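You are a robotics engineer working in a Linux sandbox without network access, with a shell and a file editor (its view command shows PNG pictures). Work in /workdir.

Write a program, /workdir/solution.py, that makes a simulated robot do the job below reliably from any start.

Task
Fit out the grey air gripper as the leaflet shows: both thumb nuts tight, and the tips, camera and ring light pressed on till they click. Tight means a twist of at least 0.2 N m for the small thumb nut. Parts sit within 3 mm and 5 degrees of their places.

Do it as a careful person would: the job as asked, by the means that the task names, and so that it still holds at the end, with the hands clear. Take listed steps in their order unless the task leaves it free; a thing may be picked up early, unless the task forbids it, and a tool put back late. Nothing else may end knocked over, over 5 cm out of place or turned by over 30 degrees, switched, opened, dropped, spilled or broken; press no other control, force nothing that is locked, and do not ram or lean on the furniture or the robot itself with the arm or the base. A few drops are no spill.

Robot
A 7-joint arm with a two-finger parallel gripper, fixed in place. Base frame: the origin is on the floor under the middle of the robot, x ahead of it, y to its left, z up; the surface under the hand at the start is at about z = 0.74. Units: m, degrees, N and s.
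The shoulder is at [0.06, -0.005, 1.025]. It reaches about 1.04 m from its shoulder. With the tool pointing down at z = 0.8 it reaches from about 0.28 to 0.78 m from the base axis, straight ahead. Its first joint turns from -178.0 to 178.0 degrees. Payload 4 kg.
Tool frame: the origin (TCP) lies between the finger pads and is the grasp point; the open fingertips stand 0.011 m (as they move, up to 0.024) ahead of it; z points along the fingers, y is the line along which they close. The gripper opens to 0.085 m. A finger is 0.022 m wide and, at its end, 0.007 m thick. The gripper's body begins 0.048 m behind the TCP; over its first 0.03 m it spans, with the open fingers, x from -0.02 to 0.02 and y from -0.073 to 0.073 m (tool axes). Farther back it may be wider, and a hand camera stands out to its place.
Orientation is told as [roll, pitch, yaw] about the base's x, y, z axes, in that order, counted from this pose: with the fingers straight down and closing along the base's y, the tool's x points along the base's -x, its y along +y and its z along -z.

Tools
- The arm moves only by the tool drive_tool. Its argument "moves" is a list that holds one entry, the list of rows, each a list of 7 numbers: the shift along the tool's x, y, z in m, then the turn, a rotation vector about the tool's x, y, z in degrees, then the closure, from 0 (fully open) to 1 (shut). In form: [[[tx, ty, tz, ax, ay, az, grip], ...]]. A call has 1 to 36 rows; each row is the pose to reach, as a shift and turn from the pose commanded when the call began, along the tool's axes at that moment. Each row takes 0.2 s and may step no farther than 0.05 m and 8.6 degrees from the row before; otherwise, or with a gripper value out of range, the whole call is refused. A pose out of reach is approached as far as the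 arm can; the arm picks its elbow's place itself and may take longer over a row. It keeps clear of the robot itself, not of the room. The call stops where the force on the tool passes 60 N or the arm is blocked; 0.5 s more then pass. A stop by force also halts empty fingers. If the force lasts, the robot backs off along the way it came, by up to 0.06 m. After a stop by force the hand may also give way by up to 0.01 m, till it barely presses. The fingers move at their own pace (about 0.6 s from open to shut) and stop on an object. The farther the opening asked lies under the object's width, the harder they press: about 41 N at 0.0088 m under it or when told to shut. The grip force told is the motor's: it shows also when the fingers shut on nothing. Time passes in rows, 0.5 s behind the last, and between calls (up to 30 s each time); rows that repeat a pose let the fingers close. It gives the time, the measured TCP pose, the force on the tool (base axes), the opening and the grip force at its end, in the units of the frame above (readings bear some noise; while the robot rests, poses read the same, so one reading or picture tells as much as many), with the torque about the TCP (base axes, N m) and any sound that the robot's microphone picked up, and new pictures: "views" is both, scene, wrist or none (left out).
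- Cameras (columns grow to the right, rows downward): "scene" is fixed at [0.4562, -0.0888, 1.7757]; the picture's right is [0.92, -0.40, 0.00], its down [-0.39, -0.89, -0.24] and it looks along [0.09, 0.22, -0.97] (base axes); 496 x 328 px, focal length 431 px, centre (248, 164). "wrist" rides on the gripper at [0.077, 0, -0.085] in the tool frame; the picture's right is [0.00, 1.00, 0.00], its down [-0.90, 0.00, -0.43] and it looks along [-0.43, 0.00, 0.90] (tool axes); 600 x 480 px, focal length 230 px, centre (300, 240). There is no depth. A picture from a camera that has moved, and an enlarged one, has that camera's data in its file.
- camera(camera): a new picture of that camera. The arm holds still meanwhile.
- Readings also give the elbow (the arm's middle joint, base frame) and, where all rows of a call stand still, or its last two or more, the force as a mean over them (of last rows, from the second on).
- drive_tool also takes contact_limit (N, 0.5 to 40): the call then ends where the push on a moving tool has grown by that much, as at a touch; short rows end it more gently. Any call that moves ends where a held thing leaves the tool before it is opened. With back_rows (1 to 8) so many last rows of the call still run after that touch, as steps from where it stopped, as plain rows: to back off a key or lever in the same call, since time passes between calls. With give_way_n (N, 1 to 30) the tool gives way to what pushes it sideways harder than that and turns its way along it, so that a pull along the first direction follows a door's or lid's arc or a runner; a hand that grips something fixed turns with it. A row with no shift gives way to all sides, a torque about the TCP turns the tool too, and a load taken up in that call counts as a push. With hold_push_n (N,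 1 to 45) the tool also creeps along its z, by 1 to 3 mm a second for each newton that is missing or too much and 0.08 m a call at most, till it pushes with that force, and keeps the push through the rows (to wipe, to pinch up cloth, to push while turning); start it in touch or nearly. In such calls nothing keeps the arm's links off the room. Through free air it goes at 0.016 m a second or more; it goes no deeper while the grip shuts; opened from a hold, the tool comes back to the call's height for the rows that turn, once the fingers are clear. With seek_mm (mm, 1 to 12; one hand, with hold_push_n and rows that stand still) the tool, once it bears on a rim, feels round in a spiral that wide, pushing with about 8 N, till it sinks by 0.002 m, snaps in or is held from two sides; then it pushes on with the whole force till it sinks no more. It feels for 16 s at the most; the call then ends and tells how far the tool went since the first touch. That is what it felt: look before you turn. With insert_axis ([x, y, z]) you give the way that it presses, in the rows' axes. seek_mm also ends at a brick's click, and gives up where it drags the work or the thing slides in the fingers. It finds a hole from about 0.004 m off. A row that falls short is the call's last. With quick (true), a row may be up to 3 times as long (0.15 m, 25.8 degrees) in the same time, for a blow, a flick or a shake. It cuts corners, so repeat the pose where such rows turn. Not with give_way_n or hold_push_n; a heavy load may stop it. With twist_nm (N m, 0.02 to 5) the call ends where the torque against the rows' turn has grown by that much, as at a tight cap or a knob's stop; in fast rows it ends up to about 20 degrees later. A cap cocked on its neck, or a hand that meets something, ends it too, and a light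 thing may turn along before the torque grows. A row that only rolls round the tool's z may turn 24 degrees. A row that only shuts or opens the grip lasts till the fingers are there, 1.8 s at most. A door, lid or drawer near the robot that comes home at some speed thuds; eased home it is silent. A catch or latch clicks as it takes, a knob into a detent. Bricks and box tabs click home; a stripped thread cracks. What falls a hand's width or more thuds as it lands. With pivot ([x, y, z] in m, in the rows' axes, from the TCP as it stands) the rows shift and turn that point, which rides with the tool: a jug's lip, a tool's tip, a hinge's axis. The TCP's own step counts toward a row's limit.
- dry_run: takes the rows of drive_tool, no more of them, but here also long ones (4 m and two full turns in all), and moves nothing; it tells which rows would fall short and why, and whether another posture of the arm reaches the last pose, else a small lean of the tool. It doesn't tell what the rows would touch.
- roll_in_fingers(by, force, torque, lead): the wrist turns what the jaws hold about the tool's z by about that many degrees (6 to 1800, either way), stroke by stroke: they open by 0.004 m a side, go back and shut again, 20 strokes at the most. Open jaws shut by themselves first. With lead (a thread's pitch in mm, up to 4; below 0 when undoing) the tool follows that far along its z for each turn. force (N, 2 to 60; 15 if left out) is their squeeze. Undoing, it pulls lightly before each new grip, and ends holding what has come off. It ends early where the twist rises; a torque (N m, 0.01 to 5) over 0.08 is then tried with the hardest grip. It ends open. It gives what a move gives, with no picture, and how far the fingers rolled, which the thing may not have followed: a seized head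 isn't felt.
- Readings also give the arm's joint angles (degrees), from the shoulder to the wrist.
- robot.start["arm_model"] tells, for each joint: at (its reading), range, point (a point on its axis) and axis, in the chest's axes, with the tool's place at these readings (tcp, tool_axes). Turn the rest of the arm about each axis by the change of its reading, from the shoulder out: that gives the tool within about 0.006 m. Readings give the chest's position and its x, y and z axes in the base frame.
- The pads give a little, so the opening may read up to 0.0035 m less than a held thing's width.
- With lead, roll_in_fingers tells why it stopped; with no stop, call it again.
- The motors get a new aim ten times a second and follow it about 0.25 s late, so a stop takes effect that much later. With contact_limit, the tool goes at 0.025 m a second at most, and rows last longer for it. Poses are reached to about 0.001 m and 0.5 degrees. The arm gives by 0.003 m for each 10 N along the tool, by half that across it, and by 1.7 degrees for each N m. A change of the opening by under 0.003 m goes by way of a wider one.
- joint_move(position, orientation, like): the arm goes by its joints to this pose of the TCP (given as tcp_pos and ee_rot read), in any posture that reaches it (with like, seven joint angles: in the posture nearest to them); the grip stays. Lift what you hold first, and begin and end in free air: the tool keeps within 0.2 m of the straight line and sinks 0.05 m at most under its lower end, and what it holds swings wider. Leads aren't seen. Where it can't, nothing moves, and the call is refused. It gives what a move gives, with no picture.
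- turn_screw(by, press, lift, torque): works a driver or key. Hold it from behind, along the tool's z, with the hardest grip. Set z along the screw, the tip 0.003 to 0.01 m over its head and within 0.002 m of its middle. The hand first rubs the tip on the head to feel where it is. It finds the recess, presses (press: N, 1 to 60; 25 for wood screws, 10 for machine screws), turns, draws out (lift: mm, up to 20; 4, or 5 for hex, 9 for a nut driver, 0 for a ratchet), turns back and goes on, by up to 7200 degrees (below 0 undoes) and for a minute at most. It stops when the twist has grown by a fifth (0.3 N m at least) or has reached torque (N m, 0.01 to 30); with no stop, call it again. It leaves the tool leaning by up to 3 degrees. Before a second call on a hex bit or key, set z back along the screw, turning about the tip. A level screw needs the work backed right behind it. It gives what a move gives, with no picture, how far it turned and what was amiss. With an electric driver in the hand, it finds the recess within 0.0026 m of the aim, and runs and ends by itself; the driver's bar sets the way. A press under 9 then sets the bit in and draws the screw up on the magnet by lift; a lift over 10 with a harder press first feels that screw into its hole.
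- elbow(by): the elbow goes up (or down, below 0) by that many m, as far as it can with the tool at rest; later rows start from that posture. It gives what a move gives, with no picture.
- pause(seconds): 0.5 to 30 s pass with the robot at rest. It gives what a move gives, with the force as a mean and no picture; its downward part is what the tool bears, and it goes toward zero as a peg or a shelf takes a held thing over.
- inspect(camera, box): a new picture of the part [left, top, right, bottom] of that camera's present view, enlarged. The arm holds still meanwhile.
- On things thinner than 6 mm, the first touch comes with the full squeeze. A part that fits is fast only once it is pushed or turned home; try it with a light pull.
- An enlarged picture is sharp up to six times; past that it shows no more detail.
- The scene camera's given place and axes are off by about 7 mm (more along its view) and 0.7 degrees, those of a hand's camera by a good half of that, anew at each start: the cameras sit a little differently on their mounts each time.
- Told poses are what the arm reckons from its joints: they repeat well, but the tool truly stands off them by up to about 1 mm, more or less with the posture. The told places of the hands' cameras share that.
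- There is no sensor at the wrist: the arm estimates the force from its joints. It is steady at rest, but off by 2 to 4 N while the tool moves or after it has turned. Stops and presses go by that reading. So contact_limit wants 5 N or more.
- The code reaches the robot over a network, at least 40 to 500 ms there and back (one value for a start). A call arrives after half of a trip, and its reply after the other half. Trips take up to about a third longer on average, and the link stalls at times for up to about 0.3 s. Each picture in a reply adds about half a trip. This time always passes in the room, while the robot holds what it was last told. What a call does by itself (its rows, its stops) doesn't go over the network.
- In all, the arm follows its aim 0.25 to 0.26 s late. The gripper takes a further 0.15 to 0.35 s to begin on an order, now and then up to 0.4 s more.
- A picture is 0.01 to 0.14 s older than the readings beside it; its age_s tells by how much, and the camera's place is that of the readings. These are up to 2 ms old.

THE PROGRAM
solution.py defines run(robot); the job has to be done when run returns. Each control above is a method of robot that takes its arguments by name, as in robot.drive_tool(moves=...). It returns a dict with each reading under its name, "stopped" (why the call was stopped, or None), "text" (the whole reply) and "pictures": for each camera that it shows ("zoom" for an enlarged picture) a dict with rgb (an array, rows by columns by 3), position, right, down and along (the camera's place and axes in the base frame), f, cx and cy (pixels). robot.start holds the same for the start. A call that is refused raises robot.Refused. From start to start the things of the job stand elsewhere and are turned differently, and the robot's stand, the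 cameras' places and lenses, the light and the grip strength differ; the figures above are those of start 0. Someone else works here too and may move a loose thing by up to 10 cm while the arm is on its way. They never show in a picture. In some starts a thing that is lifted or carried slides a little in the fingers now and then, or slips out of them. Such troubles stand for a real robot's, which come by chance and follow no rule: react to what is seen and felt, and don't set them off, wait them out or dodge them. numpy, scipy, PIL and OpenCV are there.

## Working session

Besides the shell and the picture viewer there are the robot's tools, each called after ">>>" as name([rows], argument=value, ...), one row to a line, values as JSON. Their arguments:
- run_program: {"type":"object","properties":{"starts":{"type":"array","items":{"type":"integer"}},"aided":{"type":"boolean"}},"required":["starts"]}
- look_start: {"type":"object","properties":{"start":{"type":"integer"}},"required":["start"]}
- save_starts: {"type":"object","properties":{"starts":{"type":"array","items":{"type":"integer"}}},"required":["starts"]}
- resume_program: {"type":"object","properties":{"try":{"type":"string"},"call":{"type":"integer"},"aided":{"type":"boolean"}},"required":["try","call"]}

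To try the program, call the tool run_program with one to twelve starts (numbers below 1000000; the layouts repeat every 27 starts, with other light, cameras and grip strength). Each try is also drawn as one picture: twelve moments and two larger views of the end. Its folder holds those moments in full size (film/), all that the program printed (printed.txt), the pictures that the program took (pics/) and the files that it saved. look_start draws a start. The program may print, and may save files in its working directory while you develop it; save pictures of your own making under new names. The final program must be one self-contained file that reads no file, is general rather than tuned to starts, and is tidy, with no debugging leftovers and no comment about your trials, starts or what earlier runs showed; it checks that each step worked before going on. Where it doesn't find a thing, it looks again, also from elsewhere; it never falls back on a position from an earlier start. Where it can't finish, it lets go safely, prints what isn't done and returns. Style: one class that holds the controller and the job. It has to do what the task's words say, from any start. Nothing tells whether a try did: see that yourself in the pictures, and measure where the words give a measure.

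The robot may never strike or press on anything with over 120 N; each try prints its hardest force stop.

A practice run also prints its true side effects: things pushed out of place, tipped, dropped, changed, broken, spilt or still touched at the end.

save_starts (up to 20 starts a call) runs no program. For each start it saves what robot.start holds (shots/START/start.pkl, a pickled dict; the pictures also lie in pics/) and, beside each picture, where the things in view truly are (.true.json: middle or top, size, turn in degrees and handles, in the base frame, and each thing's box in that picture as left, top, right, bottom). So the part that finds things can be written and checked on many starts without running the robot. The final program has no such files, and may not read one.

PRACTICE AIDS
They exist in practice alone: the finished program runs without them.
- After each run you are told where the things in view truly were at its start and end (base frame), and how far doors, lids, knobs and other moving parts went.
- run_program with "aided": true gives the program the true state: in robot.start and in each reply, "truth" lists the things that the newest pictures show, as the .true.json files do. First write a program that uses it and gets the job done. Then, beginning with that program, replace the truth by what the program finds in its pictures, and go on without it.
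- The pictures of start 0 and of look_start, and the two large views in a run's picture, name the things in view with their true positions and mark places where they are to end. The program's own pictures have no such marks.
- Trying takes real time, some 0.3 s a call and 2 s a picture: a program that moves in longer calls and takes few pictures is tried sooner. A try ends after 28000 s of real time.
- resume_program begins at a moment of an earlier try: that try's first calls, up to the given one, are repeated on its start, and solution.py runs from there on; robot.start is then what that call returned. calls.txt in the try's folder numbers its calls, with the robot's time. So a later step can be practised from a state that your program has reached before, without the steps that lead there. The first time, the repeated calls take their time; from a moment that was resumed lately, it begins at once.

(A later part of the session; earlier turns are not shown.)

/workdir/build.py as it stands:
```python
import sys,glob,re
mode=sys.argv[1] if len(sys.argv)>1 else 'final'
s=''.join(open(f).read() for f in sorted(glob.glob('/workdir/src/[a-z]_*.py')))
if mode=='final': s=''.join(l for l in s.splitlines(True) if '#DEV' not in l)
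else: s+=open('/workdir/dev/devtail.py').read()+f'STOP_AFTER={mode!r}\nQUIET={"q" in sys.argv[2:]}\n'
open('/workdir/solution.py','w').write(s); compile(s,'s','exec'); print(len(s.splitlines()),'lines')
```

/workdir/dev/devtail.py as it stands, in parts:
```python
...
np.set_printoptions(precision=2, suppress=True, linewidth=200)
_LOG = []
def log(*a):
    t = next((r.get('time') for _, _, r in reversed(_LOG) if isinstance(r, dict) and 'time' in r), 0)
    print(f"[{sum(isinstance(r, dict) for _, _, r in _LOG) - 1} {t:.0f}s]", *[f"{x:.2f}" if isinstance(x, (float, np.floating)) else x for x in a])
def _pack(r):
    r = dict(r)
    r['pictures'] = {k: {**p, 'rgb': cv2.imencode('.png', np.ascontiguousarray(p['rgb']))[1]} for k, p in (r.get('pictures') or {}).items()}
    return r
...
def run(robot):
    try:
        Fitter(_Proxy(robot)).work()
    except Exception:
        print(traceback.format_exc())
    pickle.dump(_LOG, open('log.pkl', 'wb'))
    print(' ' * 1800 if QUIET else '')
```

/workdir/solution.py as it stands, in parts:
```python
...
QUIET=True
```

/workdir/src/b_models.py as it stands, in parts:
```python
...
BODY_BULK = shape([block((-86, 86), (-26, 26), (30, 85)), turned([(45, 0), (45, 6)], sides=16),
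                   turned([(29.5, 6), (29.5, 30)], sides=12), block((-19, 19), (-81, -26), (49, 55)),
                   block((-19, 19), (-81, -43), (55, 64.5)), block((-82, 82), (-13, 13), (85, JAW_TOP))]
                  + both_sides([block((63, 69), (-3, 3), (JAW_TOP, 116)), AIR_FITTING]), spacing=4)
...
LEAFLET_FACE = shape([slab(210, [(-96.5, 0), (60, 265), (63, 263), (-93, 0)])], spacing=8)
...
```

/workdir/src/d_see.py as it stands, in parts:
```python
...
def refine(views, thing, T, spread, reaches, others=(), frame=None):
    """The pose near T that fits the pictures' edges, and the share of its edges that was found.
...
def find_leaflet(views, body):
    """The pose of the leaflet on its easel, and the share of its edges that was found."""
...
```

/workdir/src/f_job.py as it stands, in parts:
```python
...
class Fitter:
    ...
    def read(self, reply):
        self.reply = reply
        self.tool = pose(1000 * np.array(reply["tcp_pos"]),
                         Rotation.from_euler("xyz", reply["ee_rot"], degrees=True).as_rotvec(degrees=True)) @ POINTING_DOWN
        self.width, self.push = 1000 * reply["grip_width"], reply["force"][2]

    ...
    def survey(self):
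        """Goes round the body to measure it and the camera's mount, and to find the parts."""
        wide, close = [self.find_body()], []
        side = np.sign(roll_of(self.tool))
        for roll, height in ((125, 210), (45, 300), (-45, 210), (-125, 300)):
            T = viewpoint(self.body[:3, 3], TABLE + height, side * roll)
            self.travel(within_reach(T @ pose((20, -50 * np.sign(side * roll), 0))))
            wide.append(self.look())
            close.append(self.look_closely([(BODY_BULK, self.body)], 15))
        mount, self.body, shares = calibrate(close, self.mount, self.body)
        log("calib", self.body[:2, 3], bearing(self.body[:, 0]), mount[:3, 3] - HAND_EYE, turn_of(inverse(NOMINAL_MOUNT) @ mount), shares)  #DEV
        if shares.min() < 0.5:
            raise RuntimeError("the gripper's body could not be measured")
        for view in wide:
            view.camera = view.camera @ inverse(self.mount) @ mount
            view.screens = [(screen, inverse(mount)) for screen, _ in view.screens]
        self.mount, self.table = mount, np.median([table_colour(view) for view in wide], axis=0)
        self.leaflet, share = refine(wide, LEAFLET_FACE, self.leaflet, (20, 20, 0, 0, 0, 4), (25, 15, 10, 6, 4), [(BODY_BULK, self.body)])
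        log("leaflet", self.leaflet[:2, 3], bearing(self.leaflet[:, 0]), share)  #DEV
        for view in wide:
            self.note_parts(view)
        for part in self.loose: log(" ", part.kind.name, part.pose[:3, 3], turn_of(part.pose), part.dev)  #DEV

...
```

View /workdir/m.png

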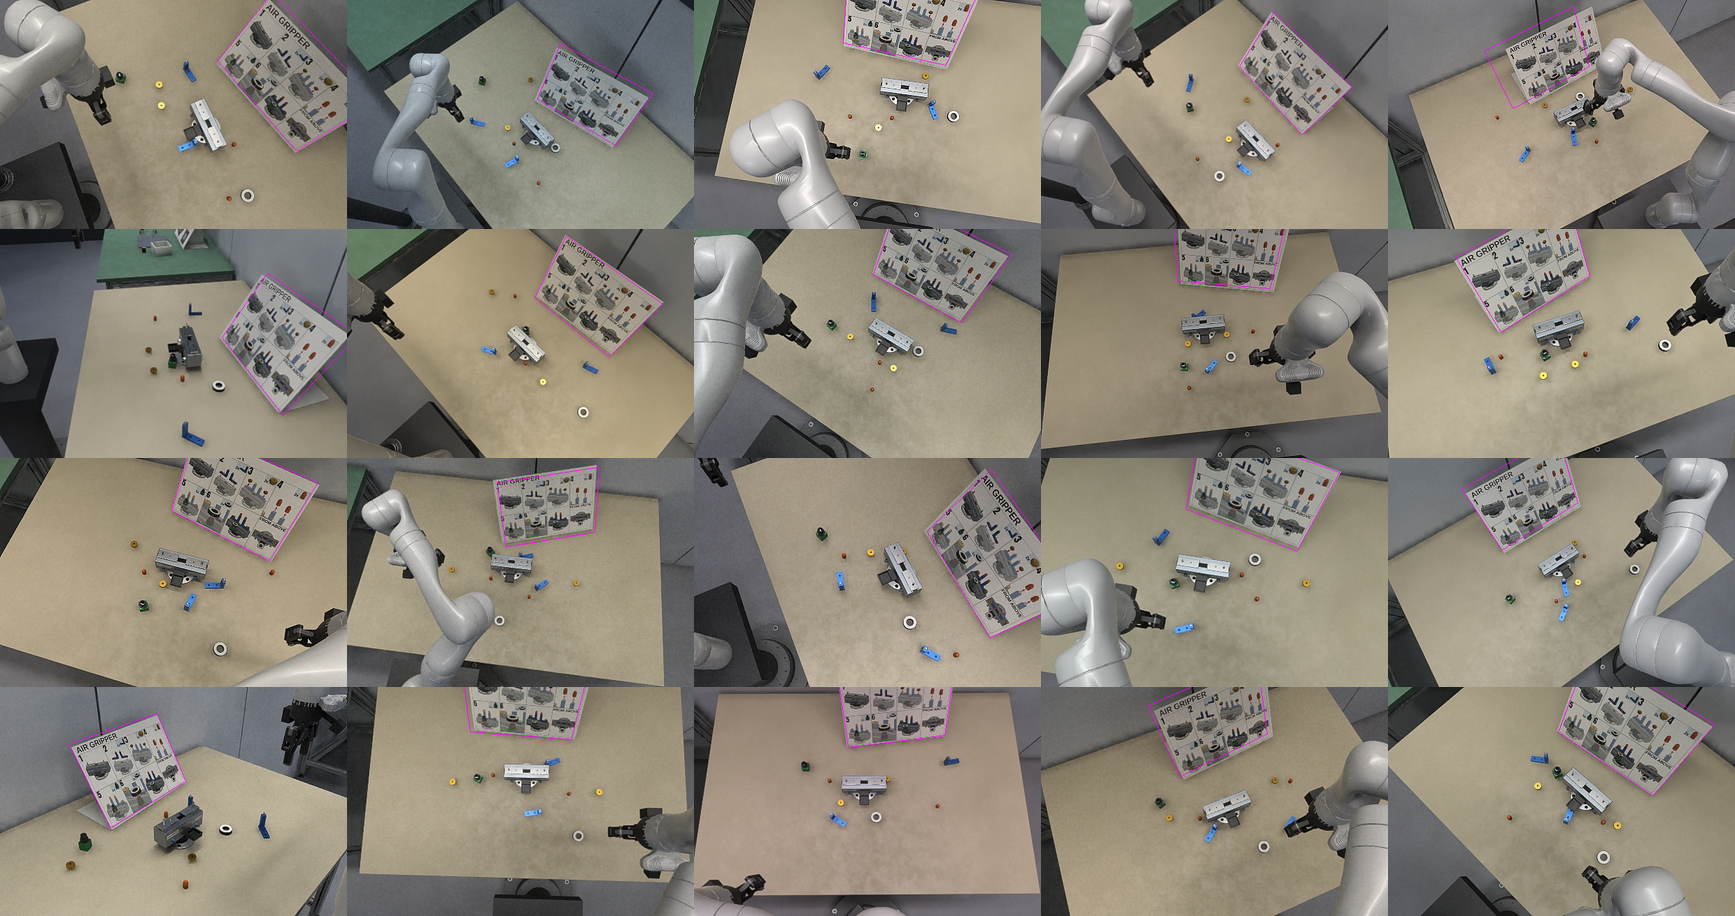

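```bash
cd /workdir && python - <<'E'
s=open('src/f_job.py').read()
s=s.replace("self.leaflet, share = refine(wide, LEAFLET_FACE, self.leaflet, (20, 20, 0, 0, 0, 4), (25, 15, 10, 6, 4), [(BODY_BULK, self.body)])","self.leaflet, share = find_leaflet(wide, self.body)")
open('src/f_job.py','w').write(s)
s=open('dev/devtail.py').read()
s=s.replace("_LOG = []\n","_LOG = []\nimport builtins\n_OUT = []\ndef print(*a):\n    _OUT.append(' '.join(map(str, a)))\n    if not _OUT[-1].startswith('[') or not QUIET: builtins.print(_OUT[-1][-600:])\n").replace("    print(' ' * 1800 if QUIET else '')\n","    open('out.txt', 'w').write('\\n'.join(_OUT) + '\\n')\n")
open('dev/devtail.py','w').write(s)
E
python build.py survey q
```

```text
1471 lines
```

>>> run_program(starts=[1,4,5,6,8,9,11,12,13,14,15,17], aided=true)

```text
start 1: the program ran to its end; ended at 22 s after 17 calls; force stops 0; side effects: none; picture: runs/011_start1/film.png
truly, at the start (base frame, m): gripper finger middle [0.431, 0.318, 0.773], turned -54.0 degrees; gripper finger middle [0.429, 0.071, 0.773], turned 169.0 degrees; small thumb nut middle [0.768, 0.326, 0.747], turned 119.0 degrees; rubber tip middle [0.492, 0.131, 0.753], turned 46.0 degrees; small thumb nut middle [0.519, 0.207, 0.747], turned 151.0 degrees; rubber tip middle [0.457, -0.073, 0.753], turned 42.0 degrees; small camera middle [0.581, 0.471, 0.767], turned -59.0 degrees; ring light middle [0.62, -0.006, 0.746], turned 12.0 degrees
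truly, at the end (base frame, m): gripper finger middle [0.431, 0.318, 0.773], turned -54.0 degrees; gripper finger middle [0.429, 0.071, 0.773], turned 169.0 degrees; small thumb nut middle [0.768, 0.326, 0.747], turned 119.0 degrees; rubber tip middle [0.492, 0.131, 0.753], turned 46.0 degrees; small thumb nut middle [0.519, 0.207, 0.747], turned 151.0 degrees; rubber tip middle [0.457, -0.073, 0.753], turned 42.0 degrees; small camera middle [0.581, 0.471, 0.767], turned -59.0 degrees; ring light middle [0.62, -0.006, 0.746], turned 12.0 degrees; leaflet middle [0.855, 0.054, 0.873], turned -75.0 degrees

start 4: the program ran to its end; ended at 22 s after 17 calls; force stops 0; side effects: none; picture: runs/011_start4/film.png
truly, at the start (base frame, m): gripper finger middle [0.53, 0.374, 0.773], turned 120.0 degrees; gripper finger middle [0.501, 0.148, 0.773], turned 161.0 degrees; small thumb nut middle [0.703, 0.195, 0.747], turned -110.0 degrees; rubber tip middle [0.747, 0.415, 0.753], turned 81.0 degrees; small thumb nut middle [0.597, -0.199, 0.747], turned 10.0 degrees; rubber tip middle [0.443, 0.066, 0.753], turned 53.0 degrees; small camera middle [0.527, 0.039, 0.767], turned -155.0 degrees; ring light middle [0.67, 0.027, 0.746], turned 122.0 degrees
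truly, at the end (base frame, m): gripper finger middle [0.53, 0.374, 0.773], turned 120.0 degrees; gripper finger middle [0.501, 0.148, 0.773], turned 161.0 degrees; small thumb nut middle [0.703, 0.195, 0.747], turned -110.0 degrees; rubber tip middle [0.747, 0.415, 0.753], turned 81.0 degrees; small thumb nut middle [0.597, -0.199, 0.747], turned 10.0 degrees; rubber tip middle [0.443, 0.066, 0.753], turned 53.0 degrees; small camera middle [0.527, 0.039, 0.767], turned -155.0 degrees; ring light middle [0.67, 0.027, 0.746], turned 122.0 degrees; leaflet middle [0.853, 0.053, 0.873], turned -85.0 degrees

start 5: the program ran to its end; ended at 25 s after 17 calls; force stops 0; side effects: none; picture: runs/011_start5/film.png
truly, at the start (base frame, m): gripper finger middle [0.79, 0.312, 0.773], turned -4.0 degrees; gripper finger middle [0.643, -0.355, 0.773], turned -38.0 degrees; small thumb nut middle [0.548, 0.061, 0.747], turned -173.0 degrees; rubber tip middle [0.596, 0.289, 0.753], turned 89.0 degrees; small thumb nut middle [0.557, -0.061, 0.747], turned 152.0 degrees; rubber tip middle [0.653, -0.119, 0.753], turned 30.0 degrees; small camera middle [0.631, -0.038, 0.767], turned 67.0 degrees; ring light middle [0.769, -0.171, 0.746], turned -105.0 degrees
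truly, at the end (base frame, m): gripper finger middle [0.79, 0.312, 0.773], turned -4.0 degrees; gripper finger middle [0.643, -0.355, 0.773], turned -38.0 degrees; small thumb nut middle [0.548, 0.061, 0.747], turned -173.0 degrees; rubber tip middle [0.596, 0.289, 0.753], turned 89.0 degrees; small thumb nut middle [0.557, -0.061, 0.747], turned 152.0 degrees; rubber tip middle [0.653, -0.119, 0.753], turned 30.0 degrees; small camera middle [0.631, -0.038, 0.767], turned 67.0 degrees; ring light middle [0.769, -0.171, 0.746], turned -105.0 degrees; leaflet middle [0.979, -0.085, 0.873], turned -80.0 degrees

start 6: the program ran to its end; ended at 28 s after 17 calls; force stops 0; side effects: none; picture: runs/011_start6/film.png
truly, at the start (base frame, m): gripper finger middle [0.48, 0.201, 0.773], turned 118.0 degrees; gripper finger middle [0.731, -0.151, 0.773], turned -71.0 degrees; small thumb nut middle [0.675, 0.4, 0.747], turned -97.0 degrees; rubber tip middle [0.737, 0.31, 0.753], turned 93.0 degrees; small thumb nut middle [0.549, -0.053, 0.747], turned 165.0 degrees; rubber tip middle [0.553, 0.052, 0.753], turned -179.0 degrees; small camera middle [0.652, 0.153, 0.767], turned -131.0 degrees; ring light middle [0.578, -0.246, 0.746], turned 20.0 degrees
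truly, at the end (base frame, m): gripper finger middle [0.48, 0.201, 0.773], turned 118.0 degrees; gripper finger middle [0.731, -0.151, 0.773], turned -71.0 degrees; small thumb nut middle [0.675, 0.4, 0.747], turned -97.0 degrees; rubber tip middle [0.737, 0.31, 0.753], turned 93.0 degrees; small thumb nut middle [0.549, -0.053, 0.747], turned 165.0 degrees; rubber tip middle [0.553, 0.052, 0.753], turned -179.0 degrees; small camera middle [0.652, 0.153, 0.767], turned -131.0 degrees; ring light middle [0.578, -0.246, 0.746], turned 20.0 degrees; leaflet middle [0.92, 0.046, 0.873], turned -85.0 degrees

start 8: the program ran to its end; ended at 23 s after 17 calls; force stops 0; side effects: none; picture: runs/011_start8/film.png
truly, at the start (base frame, m): gripper finger middle [0.534, 0.185, 0.773], turned -44.0 degrees; gripper finger middle [0.765, 0.216, 0.773], turned -54.0 degrees; small thumb nut middle [0.663, 0.108, 0.747], turned 56.0 degrees; rubber tip middle [0.457, 0.28, 0.753], turned 42.0 degrees; small thumb nut middle [0.639, 0.273, 0.747], turned -155.0 degrees; rubber tip middle [0.667, -0.005, 0.753], turned 81.0 degrees; small camera middle [0.543, 0.294, 0.767], turned 172.0 degrees; ring light middle [0.567, 0.102, 0.746], turned -134.0 degrees
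truly, at the end (base frame, m): gripper finger middle [0.534, 0.185, 0.773], turned -44.0 degrees; gripper finger middle [0.765, 0.216, 0.773], turned -54.0 degrees; small thumb nut middle [0.663, 0.108, 0.747], turned 56.0 degrees; rubber tip middle [0.457, 0.28, 0.753], turned 42.0 degrees; small thumb nut middle [0.639, 0.273, 0.747], turned -155.0 degrees; rubber tip middle [0.667, -0.005, 0.753], turned 81.0 degrees; small camera middle [0.543, 0.294, 0.767], turned 172.0 degrees; ring light middle [0.567, 0.102, 0.746], turned -134.0 degrees; leaflet middle [0.98, 0.061, 0.873], turned -102.0 degrees

start 9: the program ran to its end; ended at 27 s after 17 calls; force stops 0; side effects: none; picture: runs/011_start9/film.png
truly, at the start (base frame, m): gripper finger middle [0.612, 0.321, 0.773], turned 11.0 degrees; gripper finger middle [0.597, -0.223, 0.773], turned -61.0 degrees; small thumb nut middle [0.515, 0.036, 0.747], turned 45.0 degrees; rubber tip middle [0.63, 0.276, 0.753], turned 40.0 degrees; small thumb nut middle [0.513, 0.154, 0.747], turned -27.0 degrees; rubber tip middle [0.539, -0.011, 0.753], turned -171.0 degrees; small camera middle [0.58, 0.125, 0.767], turned -168.0 degrees; ring light middle [0.476, -0.292, 0.746], turned -16.0 degrees
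truly, at the end (base frame, m): gripper finger middle [0.612, 0.321, 0.773], turned 11.0 degrees; gripper finger middle [0.597, -0.223, 0.773], turned -61.0 degrees; small thumb nut middle [0.515, 0.036, 0.747], turned 45.0 degrees; rubber tip middle [0.63, 0.276, 0.753], turned 40.0 degrees; small thumb nut middle [0.513, 0.154, 0.747], turned -27.0 degrees; rubber tip middle [0.539, -0.011, 0.753], turned -171.0 degrees; small camera middle [0.58, 0.125, 0.767], turned -168.0 degrees; ring light middle [0.476, -0.292, 0.746], turned -16.0 degrees; leaflet middle [0.875, 0.083, 0.873], turned -74.0 degrees

start 11: the program ran to its end; ended at 25 s after 17 calls; force stops 0; side effects: none; picture: runs/011_start11/film.png
truly, at the start (base frame, m): gripper finger middle [0.665, -0.254, 0.773], turned -67.0 degrees; gripper finger middle [0.54, -0.336, 0.773], turned -48.0 degrees; small thumb nut middle [0.561, 0.061, 0.747], turned -178.0 degrees; rubber tip middle [0.542, -0.115, 0.753], turned -123.0 degrees; small thumb nut middle [0.567, -0.483, 0.747], turned 141.0 degrees; rubber tip middle [0.481, -0.29, 0.753], turned 127.0 degrees; small camera middle [0.663, -0.094, 0.767], turned 51.0 degrees; ring light middle [0.364, -0.181, 0.746], turned 79.0 degrees
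truly, at the end (base frame, m): gripper finger middle [0.665, -0.254, 0.773], turned -67.0 degrees; gripper finger middle [0.54, -0.336, 0.773], turned -48.0 degrees; small thumb nut middle [0.561, 0.061, 0.747], turned -178.0 degrees; rubber tip middle [0.542, -0.115, 0.753], turned -123.0 degrees; small thumb nut middle [0.567, -0.483, 0.747], turned 141.0 degrees; rubber tip middle [0.481, -0.29, 0.753], turned 127.0 degrees; small camera middle [0.663, -0.094, 0.767], turned 51.0 degrees; ring light middle [0.364, -0.181, 0.746], turned 79.0 degrees; leaflet middle [0.871, -0.311, 0.873], turned -73.0 degrees

start 12: the program ran to its end; ended at 22 s after 17 calls; force stops 0; side effects: none; picture: runs/011_start12/film.png
truly, at the start (base frame, m): gripper finger middle [0.506, 0.064, 0.773], turned 77.0 degrees; gripper finger middle [0.671, -0.272, 0.773], turned -50.0 degrees; small thumb nut middle [0.64, 0.115, 0.747], turned 160.0 degrees; rubber tip middle [0.551, 0.142, 0.753], turned 66.0 degrees; small thumb nut middle [0.745, 0.074, 0.747], turned -47.0 degrees; rubber tip middle [0.742, -0.307, 0.753], turned -69.0 degrees; small camera middle [0.51, 0.246, 0.767], turned 23.0 degrees; ring light middle [0.656, -0.157, 0.746], turned -154.0 degrees
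truly, at the end (base frame, m): gripper finger middle [0.506, 0.064, 0.773], turned 77.0 degrees; gripper finger middle [0.671, -0.272, 0.773], turned -50.0 degrees; small thumb nut middle [0.64, 0.115, 0.747], turned 160.0 degrees; rubber tip middle [0.551, 0.142, 0.753], turned 66.0 degrees; small thumb nut middle [0.745, 0.074, 0.747], turned -47.0 degrees; rubber tip middle [0.742, -0.307, 0.753], turned -69.0 degrees; small camera middle [0.51, 0.246, 0.767], turned 23.0 degrees; ring light middle [0.656, -0.157, 0.746], turned -154.0 degrees; leaflet middle [0.956, -0.088, 0.873], turned -87.0 degrees

start 13: the program ran to its end; ended at 23 s after 17 calls; force stops 0; side effects: none; picture: runs/011_start13/film.png
truly, at the start (base frame, m): gripper finger middle [0.748, 0.217, 0.773], turned -25.0 degrees; gripper finger middle [0.448, 0.08, 0.773], turned 112.0 degrees; small thumb nut middle [0.62, 0.338, 0.747], turned -132.0 degrees; rubber tip middle [0.658, -0.08, 0.753], turned 124.0 degrees; small thumb nut middle [0.664, -0.3, 0.747], turned 104.0 degrees; rubber tip middle [0.583, -0.142, 0.753], turned -65.0 degrees; small camera middle [0.59, 0.141, 0.767], turned -64.0 degrees; ring light middle [0.72, -0.117, 0.746], turned 152.0 degrees
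truly, at the end (base frame, m): gripper finger middle [0.748, 0.217, 0.773], turned -25.0 degrees; gripper finger middle [0.448, 0.08, 0.773], turned 112.0 degrees; small thumb nut middle [0.62, 0.338, 0.747], turned -132.0 degrees; rubber tip middle [0.658, -0.08, 0.753], turned 124.0 degrees; small thumb nut middle [0.664, -0.3, 0.747], turned 104.0 degrees; rubber tip middle [0.583, -0.142, 0.753], turned -65.0 degrees; small camera middle [0.59, 0.141, 0.767], turned -64.0 degrees; ring light middle [0.72, -0.117, 0.746], turned 152.0 degrees; leaflet middle [0.93, -0.081, 0.873], turned -103.0 degrees

start 14: the program ran to its end; ended at 34 s after 17 calls; force stops 0; side effects: none; picture: runs/011_start14/film.png
truly, at the start (base frame, m): gripper finger middle [0.464, 0.252, 0.773], turned 123.0 degrees; gripper finger middle [0.545, 0.188, 0.773], turned 159.0 degrees; small thumb nut middle [0.538, 0.128, 0.747], turned -18.0 degrees; rubber tip middle [0.523, 0.249, 0.753], turned 114.0 degrees; small thumb nut middle [0.696, 0.034, 0.747], turned -28.0 degrees; rubber tip middle [0.62, 0.035, 0.753], turned -95.0 degrees; small camera middle [0.636, 0.402, 0.767], turned -75.0 degrees; ring light middle [0.448, -0.109, 0.746], turned 161.0 degrees
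truly, at the end (base frame, m): gripper finger middle [0.464, 0.252, 0.773], turned 123.0 degrees; gripper finger middle [0.545, 0.188, 0.773], turned 159.0 degrees; small thumb nut middle [0.538, 0.128, 0.747], turned -18.0 degrees; rubber tip middle [0.523, 0.249, 0.753], turned 114.0 degrees; small thumb nut middle [0.696, 0.034, 0.747], turned -28.0 degrees; rubber tip middle [0.62, 0.035, 0.753], turned -95.0 degrees; small camera middle [0.636, 0.402, 0.767], turned -75.0 degrees; ring light middle [0.448, -0.109, 0.746], turned 161.0 degrees; leaflet middle [0.931, 0.11, 0.873], turned -90.0 degrees

start 15: the program ran to its end; ended at 20 s after 17 calls; force stops 0; side effects: none; picture: runs/011_start15/film.png
truly, at the start (base frame, m): gripper finger middle [0.68, -0.23, 0.773], turned 111.0 degrees; gripper finger middle [0.42, -0.325, 0.773], turned 138.0 degrees; small thumb nut middle [0.736, 0.215, 0.747], turned -166.0 degrees; rubber tip middle [0.446, 0.035, 0.753], turned -129.0 degrees; small thumb nut middle [0.505, -0.057, 0.747], turned 125.0 degrees; rubber tip middle [0.717, -0.156, 0.753], turned 146.0 degrees; small camera middle [0.779, 0.137, 0.767], turned -154.0 degrees; ring light middle [0.515, -0.24, 0.746], turned -8.0 degrees
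truly, at the end (base frame, m): gripper finger middle [0.68, -0.23, 0.773], turned 111.0 degrees; gripper finger middle [0.42, -0.325, 0.773], turned 138.0 degrees; small thumb nut middle [0.736, 0.215, 0.747], turned -166.0 degrees; rubber tip middle [0.446, 0.035, 0.753], turned -129.0 degrees; small thumb nut middle [0.505, -0.057, 0.747], turned 125.0 degrees; rubber tip middle [0.717, -0.156, 0.753], turned 146.0 degrees; small camera middle [0.779, 0.137, 0.767], turned -154.0 degrees; ring light middle [0.515, -0.24, 0.746], turned -8.0 degrees; leaflet middle [0.907, -0.169, 0.873], turned -84.0 degrees

start 17: the program ran to its end; ended at 27 s after 17 calls; force stops 0; side effects: none; picture: runs/011_start17/film.png
truly, at the start (base frame, m): gripper finger middle [0.437, -0.294, 0.773], turned -167.0 degrees; gripper finger middle [0.284, -0.797, 0.773], turned -123.0 degrees; small thumb nut middle [0.482, -0.351, 0.747], turned -132.0 degrees; rubber tip middle [0.582, -0.383, 0.753], turned 161.0 degrees; small thumb nut middle [0.421, -0.555, 0.747], turned 31.0 degrees; rubber tip middle [0.2, -0.612, 0.753], turned 37.0 degrees; small camera middle [0.693, -0.355, 0.767], turned -135.0 degrees; ring light middle [0.342, -0.408, 0.746], turned -23.0 degrees
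truly, at the end (base frame, m): gripper finger middle [0.437, -0.294, 0.773], turned -167.0 degrees; gripper finger middle [0.284, -0.797, 0.773], turned -123.0 degrees; small thumb nut middle [0.482, -0.351, 0.747], turned -132.0 degrees; rubber tip middle [0.582, -0.383, 0.753], turned 161.0 degrees; small thumb nut middle [0.421, -0.555, 0.747], turned 31.0 degrees; rubber tip middle [0.2, -0.612, 0.753], turned 37.0 degrees; small camera middle [0.693, -0.355, 0.767], turned -135.0 degrees; ring light middle [0.342, -0.408, 0.746], turned -23.0 degrees; leaflet middle [0.586, -0.764, 0.873], turned -128.0 degrees
```

```bash
cd /workdir; for d in runs/011_*; do echo $d; grep -E "body|calib|leaflet" $d/out.txt | tr '\n' ' '; echo; done
```

```text
runs/011_start1
[3 3s] body [602.54  99.  ] -90.55 0.79 [3 3s] leaflet [859.9   52.52] -74.60 0.65 [17 22s] calib [600.22  99.71] -90.32 [ 3.12 -2.21  3.94] [-0.05  0.21 -0.05] [0.73 0.83 0.78 0.74] [17 22s] leaflet [857.28  53.69] -75.11 0.72 
runs/011_start11
[3 6s] body [ 593.28 -204.11] -90.20 0.76 [3 6s] leaflet [ 872.65 -328.43] -74.11 0.70 [17 24s] calib [ 599.65 -199.93] -90.16 [1.68 3.66 4.62] [0.16 0.58 0.15] [0.67 0.78 0.76 0.72] [17 24s] leaflet [ 872.93 -312.21] -72.83 0.66 
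runs/011_start12
[3 4s] body [701.88   4.58] -90.52 0.74 [3 4s] leaflet [963.31 -94.47] -87.79 0.95 [17 21s] calib [700.01   0.44] -89.73 [-2.1  -2.3   7.62] [-0.2   0.06 -0.73] [0.77 0.81 0.8  0.83] [17 21s] leaflet [958.7 -84.9] -86.36 0.75 
runs/011_start13
[3 4s] body [649.61  56.83] -89.91 0.78 [3 4s] leaflet [929.82 -74.37] -103.30 0.67 [17 22s] calib [650.24  50.66] -89.74 [-2.02 -2.5  -3.41] [-0.6  -0.16  0.01] [0.77 0.78 0.74 0.71] [17 22s] leaflet [934.59 -78.14] -102.59 0.71 
runs/011_start14
[3 8s] body [650.37 152.86] -89.39 0.81 [3 8s] leaflet [934.31 115.22] -89.22 0.83 [17 33s] calib [649.89 149.7 ] -89.98 [ 0.67 -0.43 -2.1 ] [ 0.06 -0.26  0.51] [0.77 0.79 0.81 0.77] [17 33s] leaflet [934.87 112.66] -89.50 0.73 
runs/011_start15
[3 3s] body [604.62 -93.84] -90.39 0.88 [3 3s] leaflet [ 921.48 -170.56] -83.01 0.80 [17 20s] calib [ 600.33 -100.19] -89.95 [ 6.07 -0.11 -1.38] [ 0.13 -0.25 -0.46] [0.79 0.84 0.81 0.82] [17 20s] leaflet [ 909.86 -168.33] -83.92 0.84 
runs/011_start17
[3 9s] body [ 458.67 -461.59] -134.91 0.67 [3 9s] leaflet [ 590.57 -767.75] -127.90 0.76 [17 27s] calib [ 459.16 -459.59] -134.86 [-2.18 -1.38  6.98] [0.18 0.41 0.05] [0.73 0.78 0.75 0.68] [17 27s] leaflet [ 587.93 -764.47] -128.25 0.71 
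runs/011_start4
[3 4s] body [596.46  96.99] -89.68 0.66 [3 4s] leaflet [849.61  48.68] -84.63 0.77 [17 22s] calib [599.9  100.39] -89.90 [ 0.12  1.1  -9.95] [0.11 0.36 0.29] [0.74 0.83 0.75 0.75] [17 22s] leaflet [854.82  55.55] -85.08 0.72 
runs/011_start5
[3 4s] body [700.13   1.91] -89.78 0.71 [3 4s] leaflet [982.7  -81.11] -79.99 0.80 [17 25s] calib [700.15  -0.46] -90.09 [-2.01 -2.12  3.78] [-0.22 -0.14  0.35] [0.71 0.74 0.72 0.69] [17 25s] leaflet [981.48 -84.93] -80.22 0.67 
runs/011_start6
[3 4s] body [600.6  102.96] -90.12 0.82 [3 4s] leaflet [922.19  48.1 ] -85.67 0.70 [17 27s] calib [599.59 100.76] -89.54 [ 0.7  -3.42  0.34] [-0.17  0.52 -0.5 ] [0.74 0.82 0.77 0.75] [17 27s] leaflet [922.42  51.04] -84.94 0.79 
runs/011_start8
[3 6s] body [703.78 203.69] -89.67 0.76 [3 6s] leaflet [986.8   65.25] -102.04 0.85 [17 23s] calib [699.35 200.81] -89.69 [ 0.79 -2.88 -1.61] [ 0.06 -0.13 -0.12] [0.71 0.82 0.8  0.74] [17 23s] leaflet [984.78  64.98] -101.18 0.86 
runs/011_start9
[3 4s] body [649.48  48.39] -89.86 0.78 [3 4s] leaflet [877.89  79.74] -74.18 0.67 [17 26s] calib [649.89  49.92] -89.99 [ 1.37 -0.09  1.75] [-0.32  0.2   0.19] [0.73 0.8  0.81 0.76] [17 26s] leaflet [875.98  85.46] -74.24 0.67 
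```

```bash
cd /workdir && ls && ls src dev runs && cat build.py && cat src/a_geom.py src/b_models.py
```

```text
allpics.py
build.py
dev
lg.py
m.png
m2.png
mont.py
pics
runs
shots
solution.py
src
start0
dev:
Pall.pkl
Pbody.pkl
base.py
devtail.py
dims.py
dims_all.py
dims_body.py
e1.py
e2.py
e3.py
e4.py
e5.py
e6.py
e7.py
layouts.pkl
lib.py
t.py
t2.py
t_body.py
t_plan.py
tri.py

runs:
002_start0
003_start0
004_start0
005_start0
006_start0
007_start0
008_start0
008_start13
008_start16
009_start0
010_start0
010_start4
011_start1
011_start11
011_start12
011_start13
011_start14
011_start15
011_start17
011_start4
011_start5
011_start6
011_start8
011_start9

src:
a_geom.py
b_models.py
c_fit.py
d_see.py
e_plan.py
f_job.py
import sys,glob,re
mode=sys.argv[1] if len(sys.argv)>1 else 'final'
s=''.join(open(f).read() for f in sorted(glob.glob('/workdir/src/[a-z]_*.py')))
if mode=='final': s=''.join(l for l in s.splitlines(True) if '#DEV' not in l)
else: s+=open('/workdir/dev/devtail.py').read()+f'STOP_AFTER={mode!r}\nQUIET={"q" in sys.argv[2:]}\n'
open('/workdir/solution.py','w').write(s); compile(s,'s','exec'); print(len(s.splitlines()),'lines')
"""Fits out the air gripper: fingers, thumb nuts, rubber tips, camera and ring light.

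Lengths are in millimetres and angles in degrees; metres appear only in the robot's calls.
Poses are 4 x 4 matrices.
"""
import functools
import heapq
import itertools
from types import SimpleNamespace as Record

import cv2
import numpy as np
from scipy.optimize import differential_evolution
from scipy.spatial import ConvexHull
from scipy.spatial.transform import Rotation

# ---------------------------------------------------------------------------- poses


def pose(place=(0, 0, 0), turn=(0, 0, 0)):
    """The pose with this origin, turned by a rotation vector."""
    T = np.eye(4)
    T[:3, :3] = cv2.Rodrigues(np.radians(np.asarray(turn, float)))[0]
    T[:3, 3] = place
    return T


def level(x, y, z, yaw=0.0):
    return pose((x, y, z), (0, 0, yaw))


def inverse(T):
    back = np.eye(4)
    back[:3, :3] = T[:3, :3].T
    back[:3, 3] = -T[:3, 3] @ T[:3, :3]
    return back


def apply(T, points):
    return np.asarray(points, float) @ T[:3, :3].T + T[:3, 3]


def raised(T, by):
    return pose((0, 0, by)) @ T


def turn_of(T):
    return Rotation.from_matrix(T[:3, :3]).as_rotvec(degrees=True)


def apart(A, B):
    return length(A[:3, 3] - B[:3, 3])


def turn_between(A, B):
    return np.degrees(np.arccos(np.clip(((A[:3, :3] * B[:3, :3]).sum() - 1) / 2, -1, 1)))


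def bearing(vector):
    return np.degrees(np.arctan2(vector[1], vector[0]))


def angle_between(a, b):
    return np.degrees(np.arctan2(np.linalg.norm(np.cross(a, b)), np.dot(a, b)))


def wrap(angle, period=360.0):
    return (angle + period / 2) % period - period / 2


def length(vector):
    return np.linalg.norm(vector, axis=-1)


# ---------------------------------------------------------------------------- shapes


def block(xs, ys, zs):
    """Corners of a box with these ranges."""
    return np.array(list(itertools.product(xs, ys, zs)), float)


def turned(profile, x=0.0, y=0.0, sides=40):
    """Corners of a turned piece with this profile of (radius, height)."""
    a = np.arange(sides) * 2 * np.pi / sides
    return np.vstack([np.c_[x + r * np.cos(a), y + r * np.sin(a), np.full(sides, z)] for r, z in profile])


def shape(solids, circles=(), spacing=1.5):
    """A thing made of convex solids and of flat circles (x, y, z, radius, facing up or down).

    It holds each solid's planes, and points along all edges with the two faces that meet there.
    """
    corners, planes, rows = [], [], []

    def add_edge(piece, a, b, face_a, face_b):
        first = sum(map(len, corners))
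        span = length(piece[a] - piece[b]) / spacing
        count = max(1, int(span))
        rows.extend((first + a, first + b, (k + 0.5) / count, span / count, *face_a, *face_b) for k in range(count))

    for piece in solids:
        hull = ConvexHull(piece)
        planes.append(np.unique(hull.equations.round(5), axis=0))
        for i, neighbours in enumerate(hull.neighbors):
            for k, j in enumerate(neighbours):
                if i < j and hull.equations[i, :3] @ hull.equations[j, :3] < 0.9999:
                    add_edge(piece, *np.delete(hull.simplices[i], k), hull.equations[i, :3], hull.equations[j, :3])
        corners.append(piece)
    for x, y, z, radius, up in circles:
        piece = turned([(radius, z)], x, y)
        for k in range(len(piece)):
            add_edge(piece, k, (k + 1) % len(piece), (0, 0, up), (0, 0, up))
        corners.append(piece)
    rows, corners = np.array(rows), np.vstack(corners)
    a, b = corners[rows[:, 0].astype(int)], corners[rows[:, 1].astype(int)]
    bend = (rows[:, 4:7] * rows[:, 7:]).sum(1)
    low, high = corners.min(0), corners.max(0)
    return Record(solids=list(solids), planes=planes, corners=corners, low=low, high=high, middle=(low + high) / 2,
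                  radius=length(corners - (low + high) / 2).max(), points=a + rows[:, 2:3] * (b - a),
                  tangents=(b - a) / length(b - a)[:, None], weights=np.sqrt(rows[:, 3]),
                  rows=rows,  #DEV
                  faces=(rows[:, 4:7], rows[:, 7:]), sharp=(bend < 0.8) | (bend > 0.9999))


def hidden(thing, eye, points, margin=-0.05):
    """Which points the thing, grown by the margin, hides from the eye; all in the thing's frame."""
    out = np.zeros(len(points), bool)
    for planes in thing.planes:
        start = points @ planes[:, :3].T + planes[:, 3] - margin
        rate = planes[:, :3] @ eye + planes[:, 3] - margin - start
        cross = -start / np.where(np.abs(rate) < 1e-9, 1e-9, rate)
        enter = np.where(rate <= -1e-9, cross, 0).max(1, initial=0)
        leave = np.where(rate > -1e-9, cross, 1).min(1, initial=1)
        out |= enter < leave
    return out


def lowest(things, T=np.eye(4)):
    """The height of the lowest corner of these (shape, pose), all moved by T."""
    return min(apply(T @ P, thing.corners)[:, 2].min() for thing, P in things)


def distance(thing, points):
    """How far the points, in the thing's frame, are at least outside it."""
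    return np.min([(points @ planes[:, :3].T + planes[:, 3]).max(1) for planes in thing.planes], axis=0)


# ---------------------------------------------------------------------------- the robot

TABLE = 740.0
SHOULDER = np.array([60.0, 0.0, 1025.0])
UPPER_ARM, FOREARM, WRIST_BEHIND, WRIST_REACH = 420.8, 314.3, 309.5, 718.0
FULL_OPENING = 85.2
UP = np.array([0.0, 0.0, 1.0])
POINTING_DOWN = np.diag([-1.0, 1.0, -1.0, 1.0])
HAND_EYE = np.array([77.0, 0.0, -85.0])
NOMINAL_MOUNT = pose((77, 0, -85), (0, -25.5, 0)) @ level(0, 0, 0, 90)  #DEV


def tip_ahead(opening):
    """How far the fingertips stand ahead of the TCP; they swing forward as they shut."""
    return np.sqrt(57.5 ** 2 - (opening / 2 - 5.7) ** 2) - 33.0


def slab(half_depth, outline):
    """Corners of a plate with this outline in y and z."""
    return np.array([(x, y, z) for x in (-half_depth, half_depth) for y, z in outline], float)


@functools.lru_cache(None)
def hand_shape(opening, whole=True):
    """The gripper in the tool's frame; the whole hand has the camera and the wrist too."""
    h, t = opening / 2, tip_ahead(opening)
    swing = np.radians(46 * (1 - opening / FULL_OPENING) - 7)
    ky, kz = 30.6 + 31.7 * np.cos(swing), -83.5 + 31.7 * np.sin(swing)
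    side = [np.vstack([block((-x, x), (h, h + 7.5), (t - z,)) for x, z in ((9, 0), (11, 2), (11, 38))]),
            slab(7.5, [(h + 7, t - 7), (h + 12, t - 9), (h + 14.5, t - 14), (h + 14.5, t - 45), (h + 7, t - 45)]),
            slab(14, [(h + 2, t - 38), (h + 14, t - 38), (h + 30, t - 46), (h + 32, t - 51), (ky + 6, kz + 3),
                      (ky + 5, kz - 5), (31, -92), (20, -80)]),
            slab(19.5, [(h + 2, t - 39), (h + 12, t - 39), (h + 14, t - 46), (20, -82), (7, -78)])]
    palm = np.vstack([block((-17, 17), (-22, 22), (-62,)), turned([(41, -84), (41, -142)], sides=12)])
    rest = [turned([(41, -142), (48, -200), (48, -350)], sides=8), block((-54, -30), (-21, 21), (-114, -76)),
            np.vstack([block((60, 102), (-17, 17), (-116, -74)), block((36,), (-6, 6), (-124, -110))]),
            block((30, 80), (-48, 48), (-162, -134))]
    return shape(side + [piece * (1, -1, 1) for piece in side] + [palm] + rest * whole, spacing=5)


# ---------------------------------------------------------------------------- the things
# The body's x runs along its jaws, and the camera's socket is on its -y side.

JAW_TOP, STUD_X, SOCKET_Y, NUT_SEAT, THREAD_PITCH = 95.0, 66.0, -62.0, 103.0, 1.0


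def both_sides(solids):
    return solids + [piece * (-1, 1, 1) for piece in solids]


BODY = shape([block((-85.4, 85.4), (-25.7, 25.7), (30.7, 84.6)), turned([(43.8, 0), (43.8, 4.9)], sides=60),
              turned([(28.6, 4.9), (28.6, 30.7)]), block((-18.9, 18.9), (-81, -25.7), (49.6, 54.3)),
              block((-19, 19), (-81, -78.4), (54.3, 64.1)), block((-19, 19), (-45.5, -42.9), (54.3, 64.1))]
             + both_sides([block((16.45, 19.05), (-81, -42.9), (54.3, 64.1)),
                           block((14.5, 81.3), (-12.4, 12.4), (84.6, JAW_TOP)),
                           turned([(2.92, JAW_TOP), (2.92, 114.6), (2, 115.9)], STUD_X),
                           turned([(2.45, JAW_TOP), (2.45, 100.2), (1.25, 101.9)], 40)]))
AIR_FITTING = block((49.5, 60.5), (-38, -26), (39, 52))
BODY_BULK = shape([block((-86, 86), (-26, 26), (30, 85)), turned([(45, 0), (45, 6)], sides=16),
                   turned([(29.5, 6), (29.5, 30)], sides=12), block((-19, 19), (-81, -26), (49, 55)),
                   block((-19, 19), (-81, -43), (55, 64.5)), block((-82, 82), (-13, 13), (85, JAW_TOP))]
                  + both_sides([block((63, 69), (-3, 3), (JAW_TOP, 116)), AIR_FITTING]), spacing=4)
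BODY_SURROUND = shape([block((-110, 110), (62, 95), (-1, 1)), block((-60, 60), (-140, -106), (-1, 1))]
                      + both_sides([block((111, 146), (-70, 70), (-1, 1)), block((52, 111), (-100, -62), (-1, 1))]),
                      spacing=50)
LEAFLET_SURROUND = shape([block((-240, 240), (-150, -108), (-1, 1))]
                         + both_sides([slab(20, [(-96.5, 0), (60, 265), (63, 263), (-93, 0)]) + (240, 0, 0)]), spacing=50)
LEAFLET_FACE = shape([slab(210, [(-96.5, 0), (60, 265), (63, 263), (-93, 0)])], spacing=8)
LEAFLET_BULK = shape([slab(220, [(-108, 0), (53, 275), (70, 275), (108, 0)])], spacing=8)


def kind_of_part(name, blocks, profiles, circles, colour, grips, spin, rests, entry, dark=False):
    """A sort of part. It stands on its origin, and looks the same after each spin about its z.

    The colour is a test of a pixel's tints, and a dark part has black pieces too. A grip is (width, the ends of the
    line that the pads bear on, bearings of the hand, cost). The rests are the turns in which it can lie when it has
    toppled, and the entry is how far it slides onto its seat.
    """
    def solids(sides):
        return [block(*ranges) for ranges in blocks] + [turned(profile, x, sides=sides) for x, profile in profiles]

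    bulk = shape(solids(16), spacing=4)
    grips = [Record(width=width, spots=np.linspace(a, b, 20), span=length(np.subtract(a, b)), bearings=bearings, cost=cost)
             for width, a, b, bearings, cost in grips]
    turns = [pose(turn=turn) for turn in [(0, 0, 0), *rests]]
    return Record(name=name, shape=shape(solids(40), circles, spacing=1.0), bulk=bulk, colour=colour, dark=dark,
                  grips=grips, spins=[level(0, 0, 0, yaw) for yaw in range(0, 360, spin)], spin=spin, entry=entry,
                  rests=[raised(turn, TABLE - lowest([(bulk, turn)])) for turn in turns])


ANY_SPIN = 15
FINGER = kind_of_part(
    "finger", [((-31.7, 31.7), (-9.75, 9.75), (0, 7.9)), ((-31.6, -20.4), (-7.85, 7.85), (7.9, 54.7))],
    [(-26, [(3, 54.7), (3, 63.8), (1.8, 66)])], [(-8, 0, 7.9, 3.05, 1), (18, 0, 7.9, 3.55, 1)],
    lambda red, blue, bright: (blue - red > 0.75) & (blue > 0.42),
    [(16, (-26, 0, 14), (-26, 0, 54), (0, 180), 0), (12, (-26, 0, 14), (-26, 0, 54), (90, 270), 1.5),
     (20, (0, 0, 4), (30, 0, 4), (0, 180), 4), (6, (-26, 0, 56), (-26, 0, 64), range(0, 360, 30), 5)],
    spin=360, rests=[(92, 0, 0), (-92, 0, 0), (0, -90, 0)], entry=21)
NUT = kind_of_part(
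    "thumb nut", [], [(0, [(8.1, 0), (8.1, 4.9)]), (0, [(12.3, 4.9), (12.8, 5.7), (12.8, 14.1), (12.3, 14.9)])],
    [(0, 0, 14.9, 3.3, 1), (0, 0, 0, 3.3, -1)], lambda red, blue, bright: (blue < -0.3) & (red > -0.25) & (red < 0.5),
    [(26, (0, 0, 5.5), (0, 0, 14.5), (0,), 0)], spin=ANY_SPIN, rests=[(0, 90, 0), (0, 180, 0)], entry=6.7)
TIP = kind_of_part(
    "rubber tip", [], [(0, [(7.5, 0), (7.5, 17.8), (4.3, 25.3)])], [], lambda red, blue, bright: red > 0.5,
    [(15, (0, 0, 2), (0, 0, 17.5), (0,), 0)], spin=ANY_SPIN, rests=[(0, 90, 0)], entry=11)
CAMERA = kind_of_part(
    "camera", [((-14.25, 14.25), (-14.25, 14.25), (0, 29.5))],
    [(0, [(13, 29.5), (13, 39.6)]), (0, [(10.05, 39.6), (10.05, 52), (8.85, 54.6)])], [],
    lambda red, blue, bright: (red < -0.35) & (blue < 0.1),
    [(29, (0, 0, 11), (0, 0, 29), (0,), 0), (20, (0, 0, 41), (0, 0, 52), range(0, 90, 15), 3.5)],
    spin=90, rests=[(0, 90, 0)], entry=10, dark=True)
RING = kind_of_part(
    "ring light", [], [(0, [(22, 0), (22, 12)])],
    [(0, 0, 12.95, 20.5, 1), (0, 0, 12.95, 12.35, 1), (0, 0, 12, 10.4, 1), (0, 0, 0, 10.4, -1)],
    lambda red, blue, bright: ((blue - red > 0.08) & (blue - red < 0.5) & (red > -0.3)) | (bright < -0.9),
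    [(44, (0, 0, 1.5), (0, 0, 12), (0,), 0)], spin=ANY_SPIN, rests=[(0, 90, 0), (0, 180, 0)], entry=15, dark=True)
KINDS = (FINGER, NUT, TIP, CAMERA, RING)


def leaflet_seats():
    """Where the parts go: each on the body, or on the part of another seat. A nut's seat is the start of its thread."""
    def seat(kind, local, host=None):
        return Record(kind=kind, local=local, host=host, pose=None, fast=False)

    fingers = [seat(FINGER, level(0, 0, 0, yaw) @ level(48, 0, JAW_TOP)) for yaw in (0, 180)]
    camera = seat(CAMERA, level(0, SOCKET_Y, 54.7))
    return [*fingers, *(seat(NUT, level(x, 0, NUT_SEAT + 6.3)) for x in (STUD_X, -STUD_X)),
            *(seat(TIP, level(-26, 0, 55), finger) for finger in fingers), camera, seat(RING, level(0, 0, 40), camera)]
```

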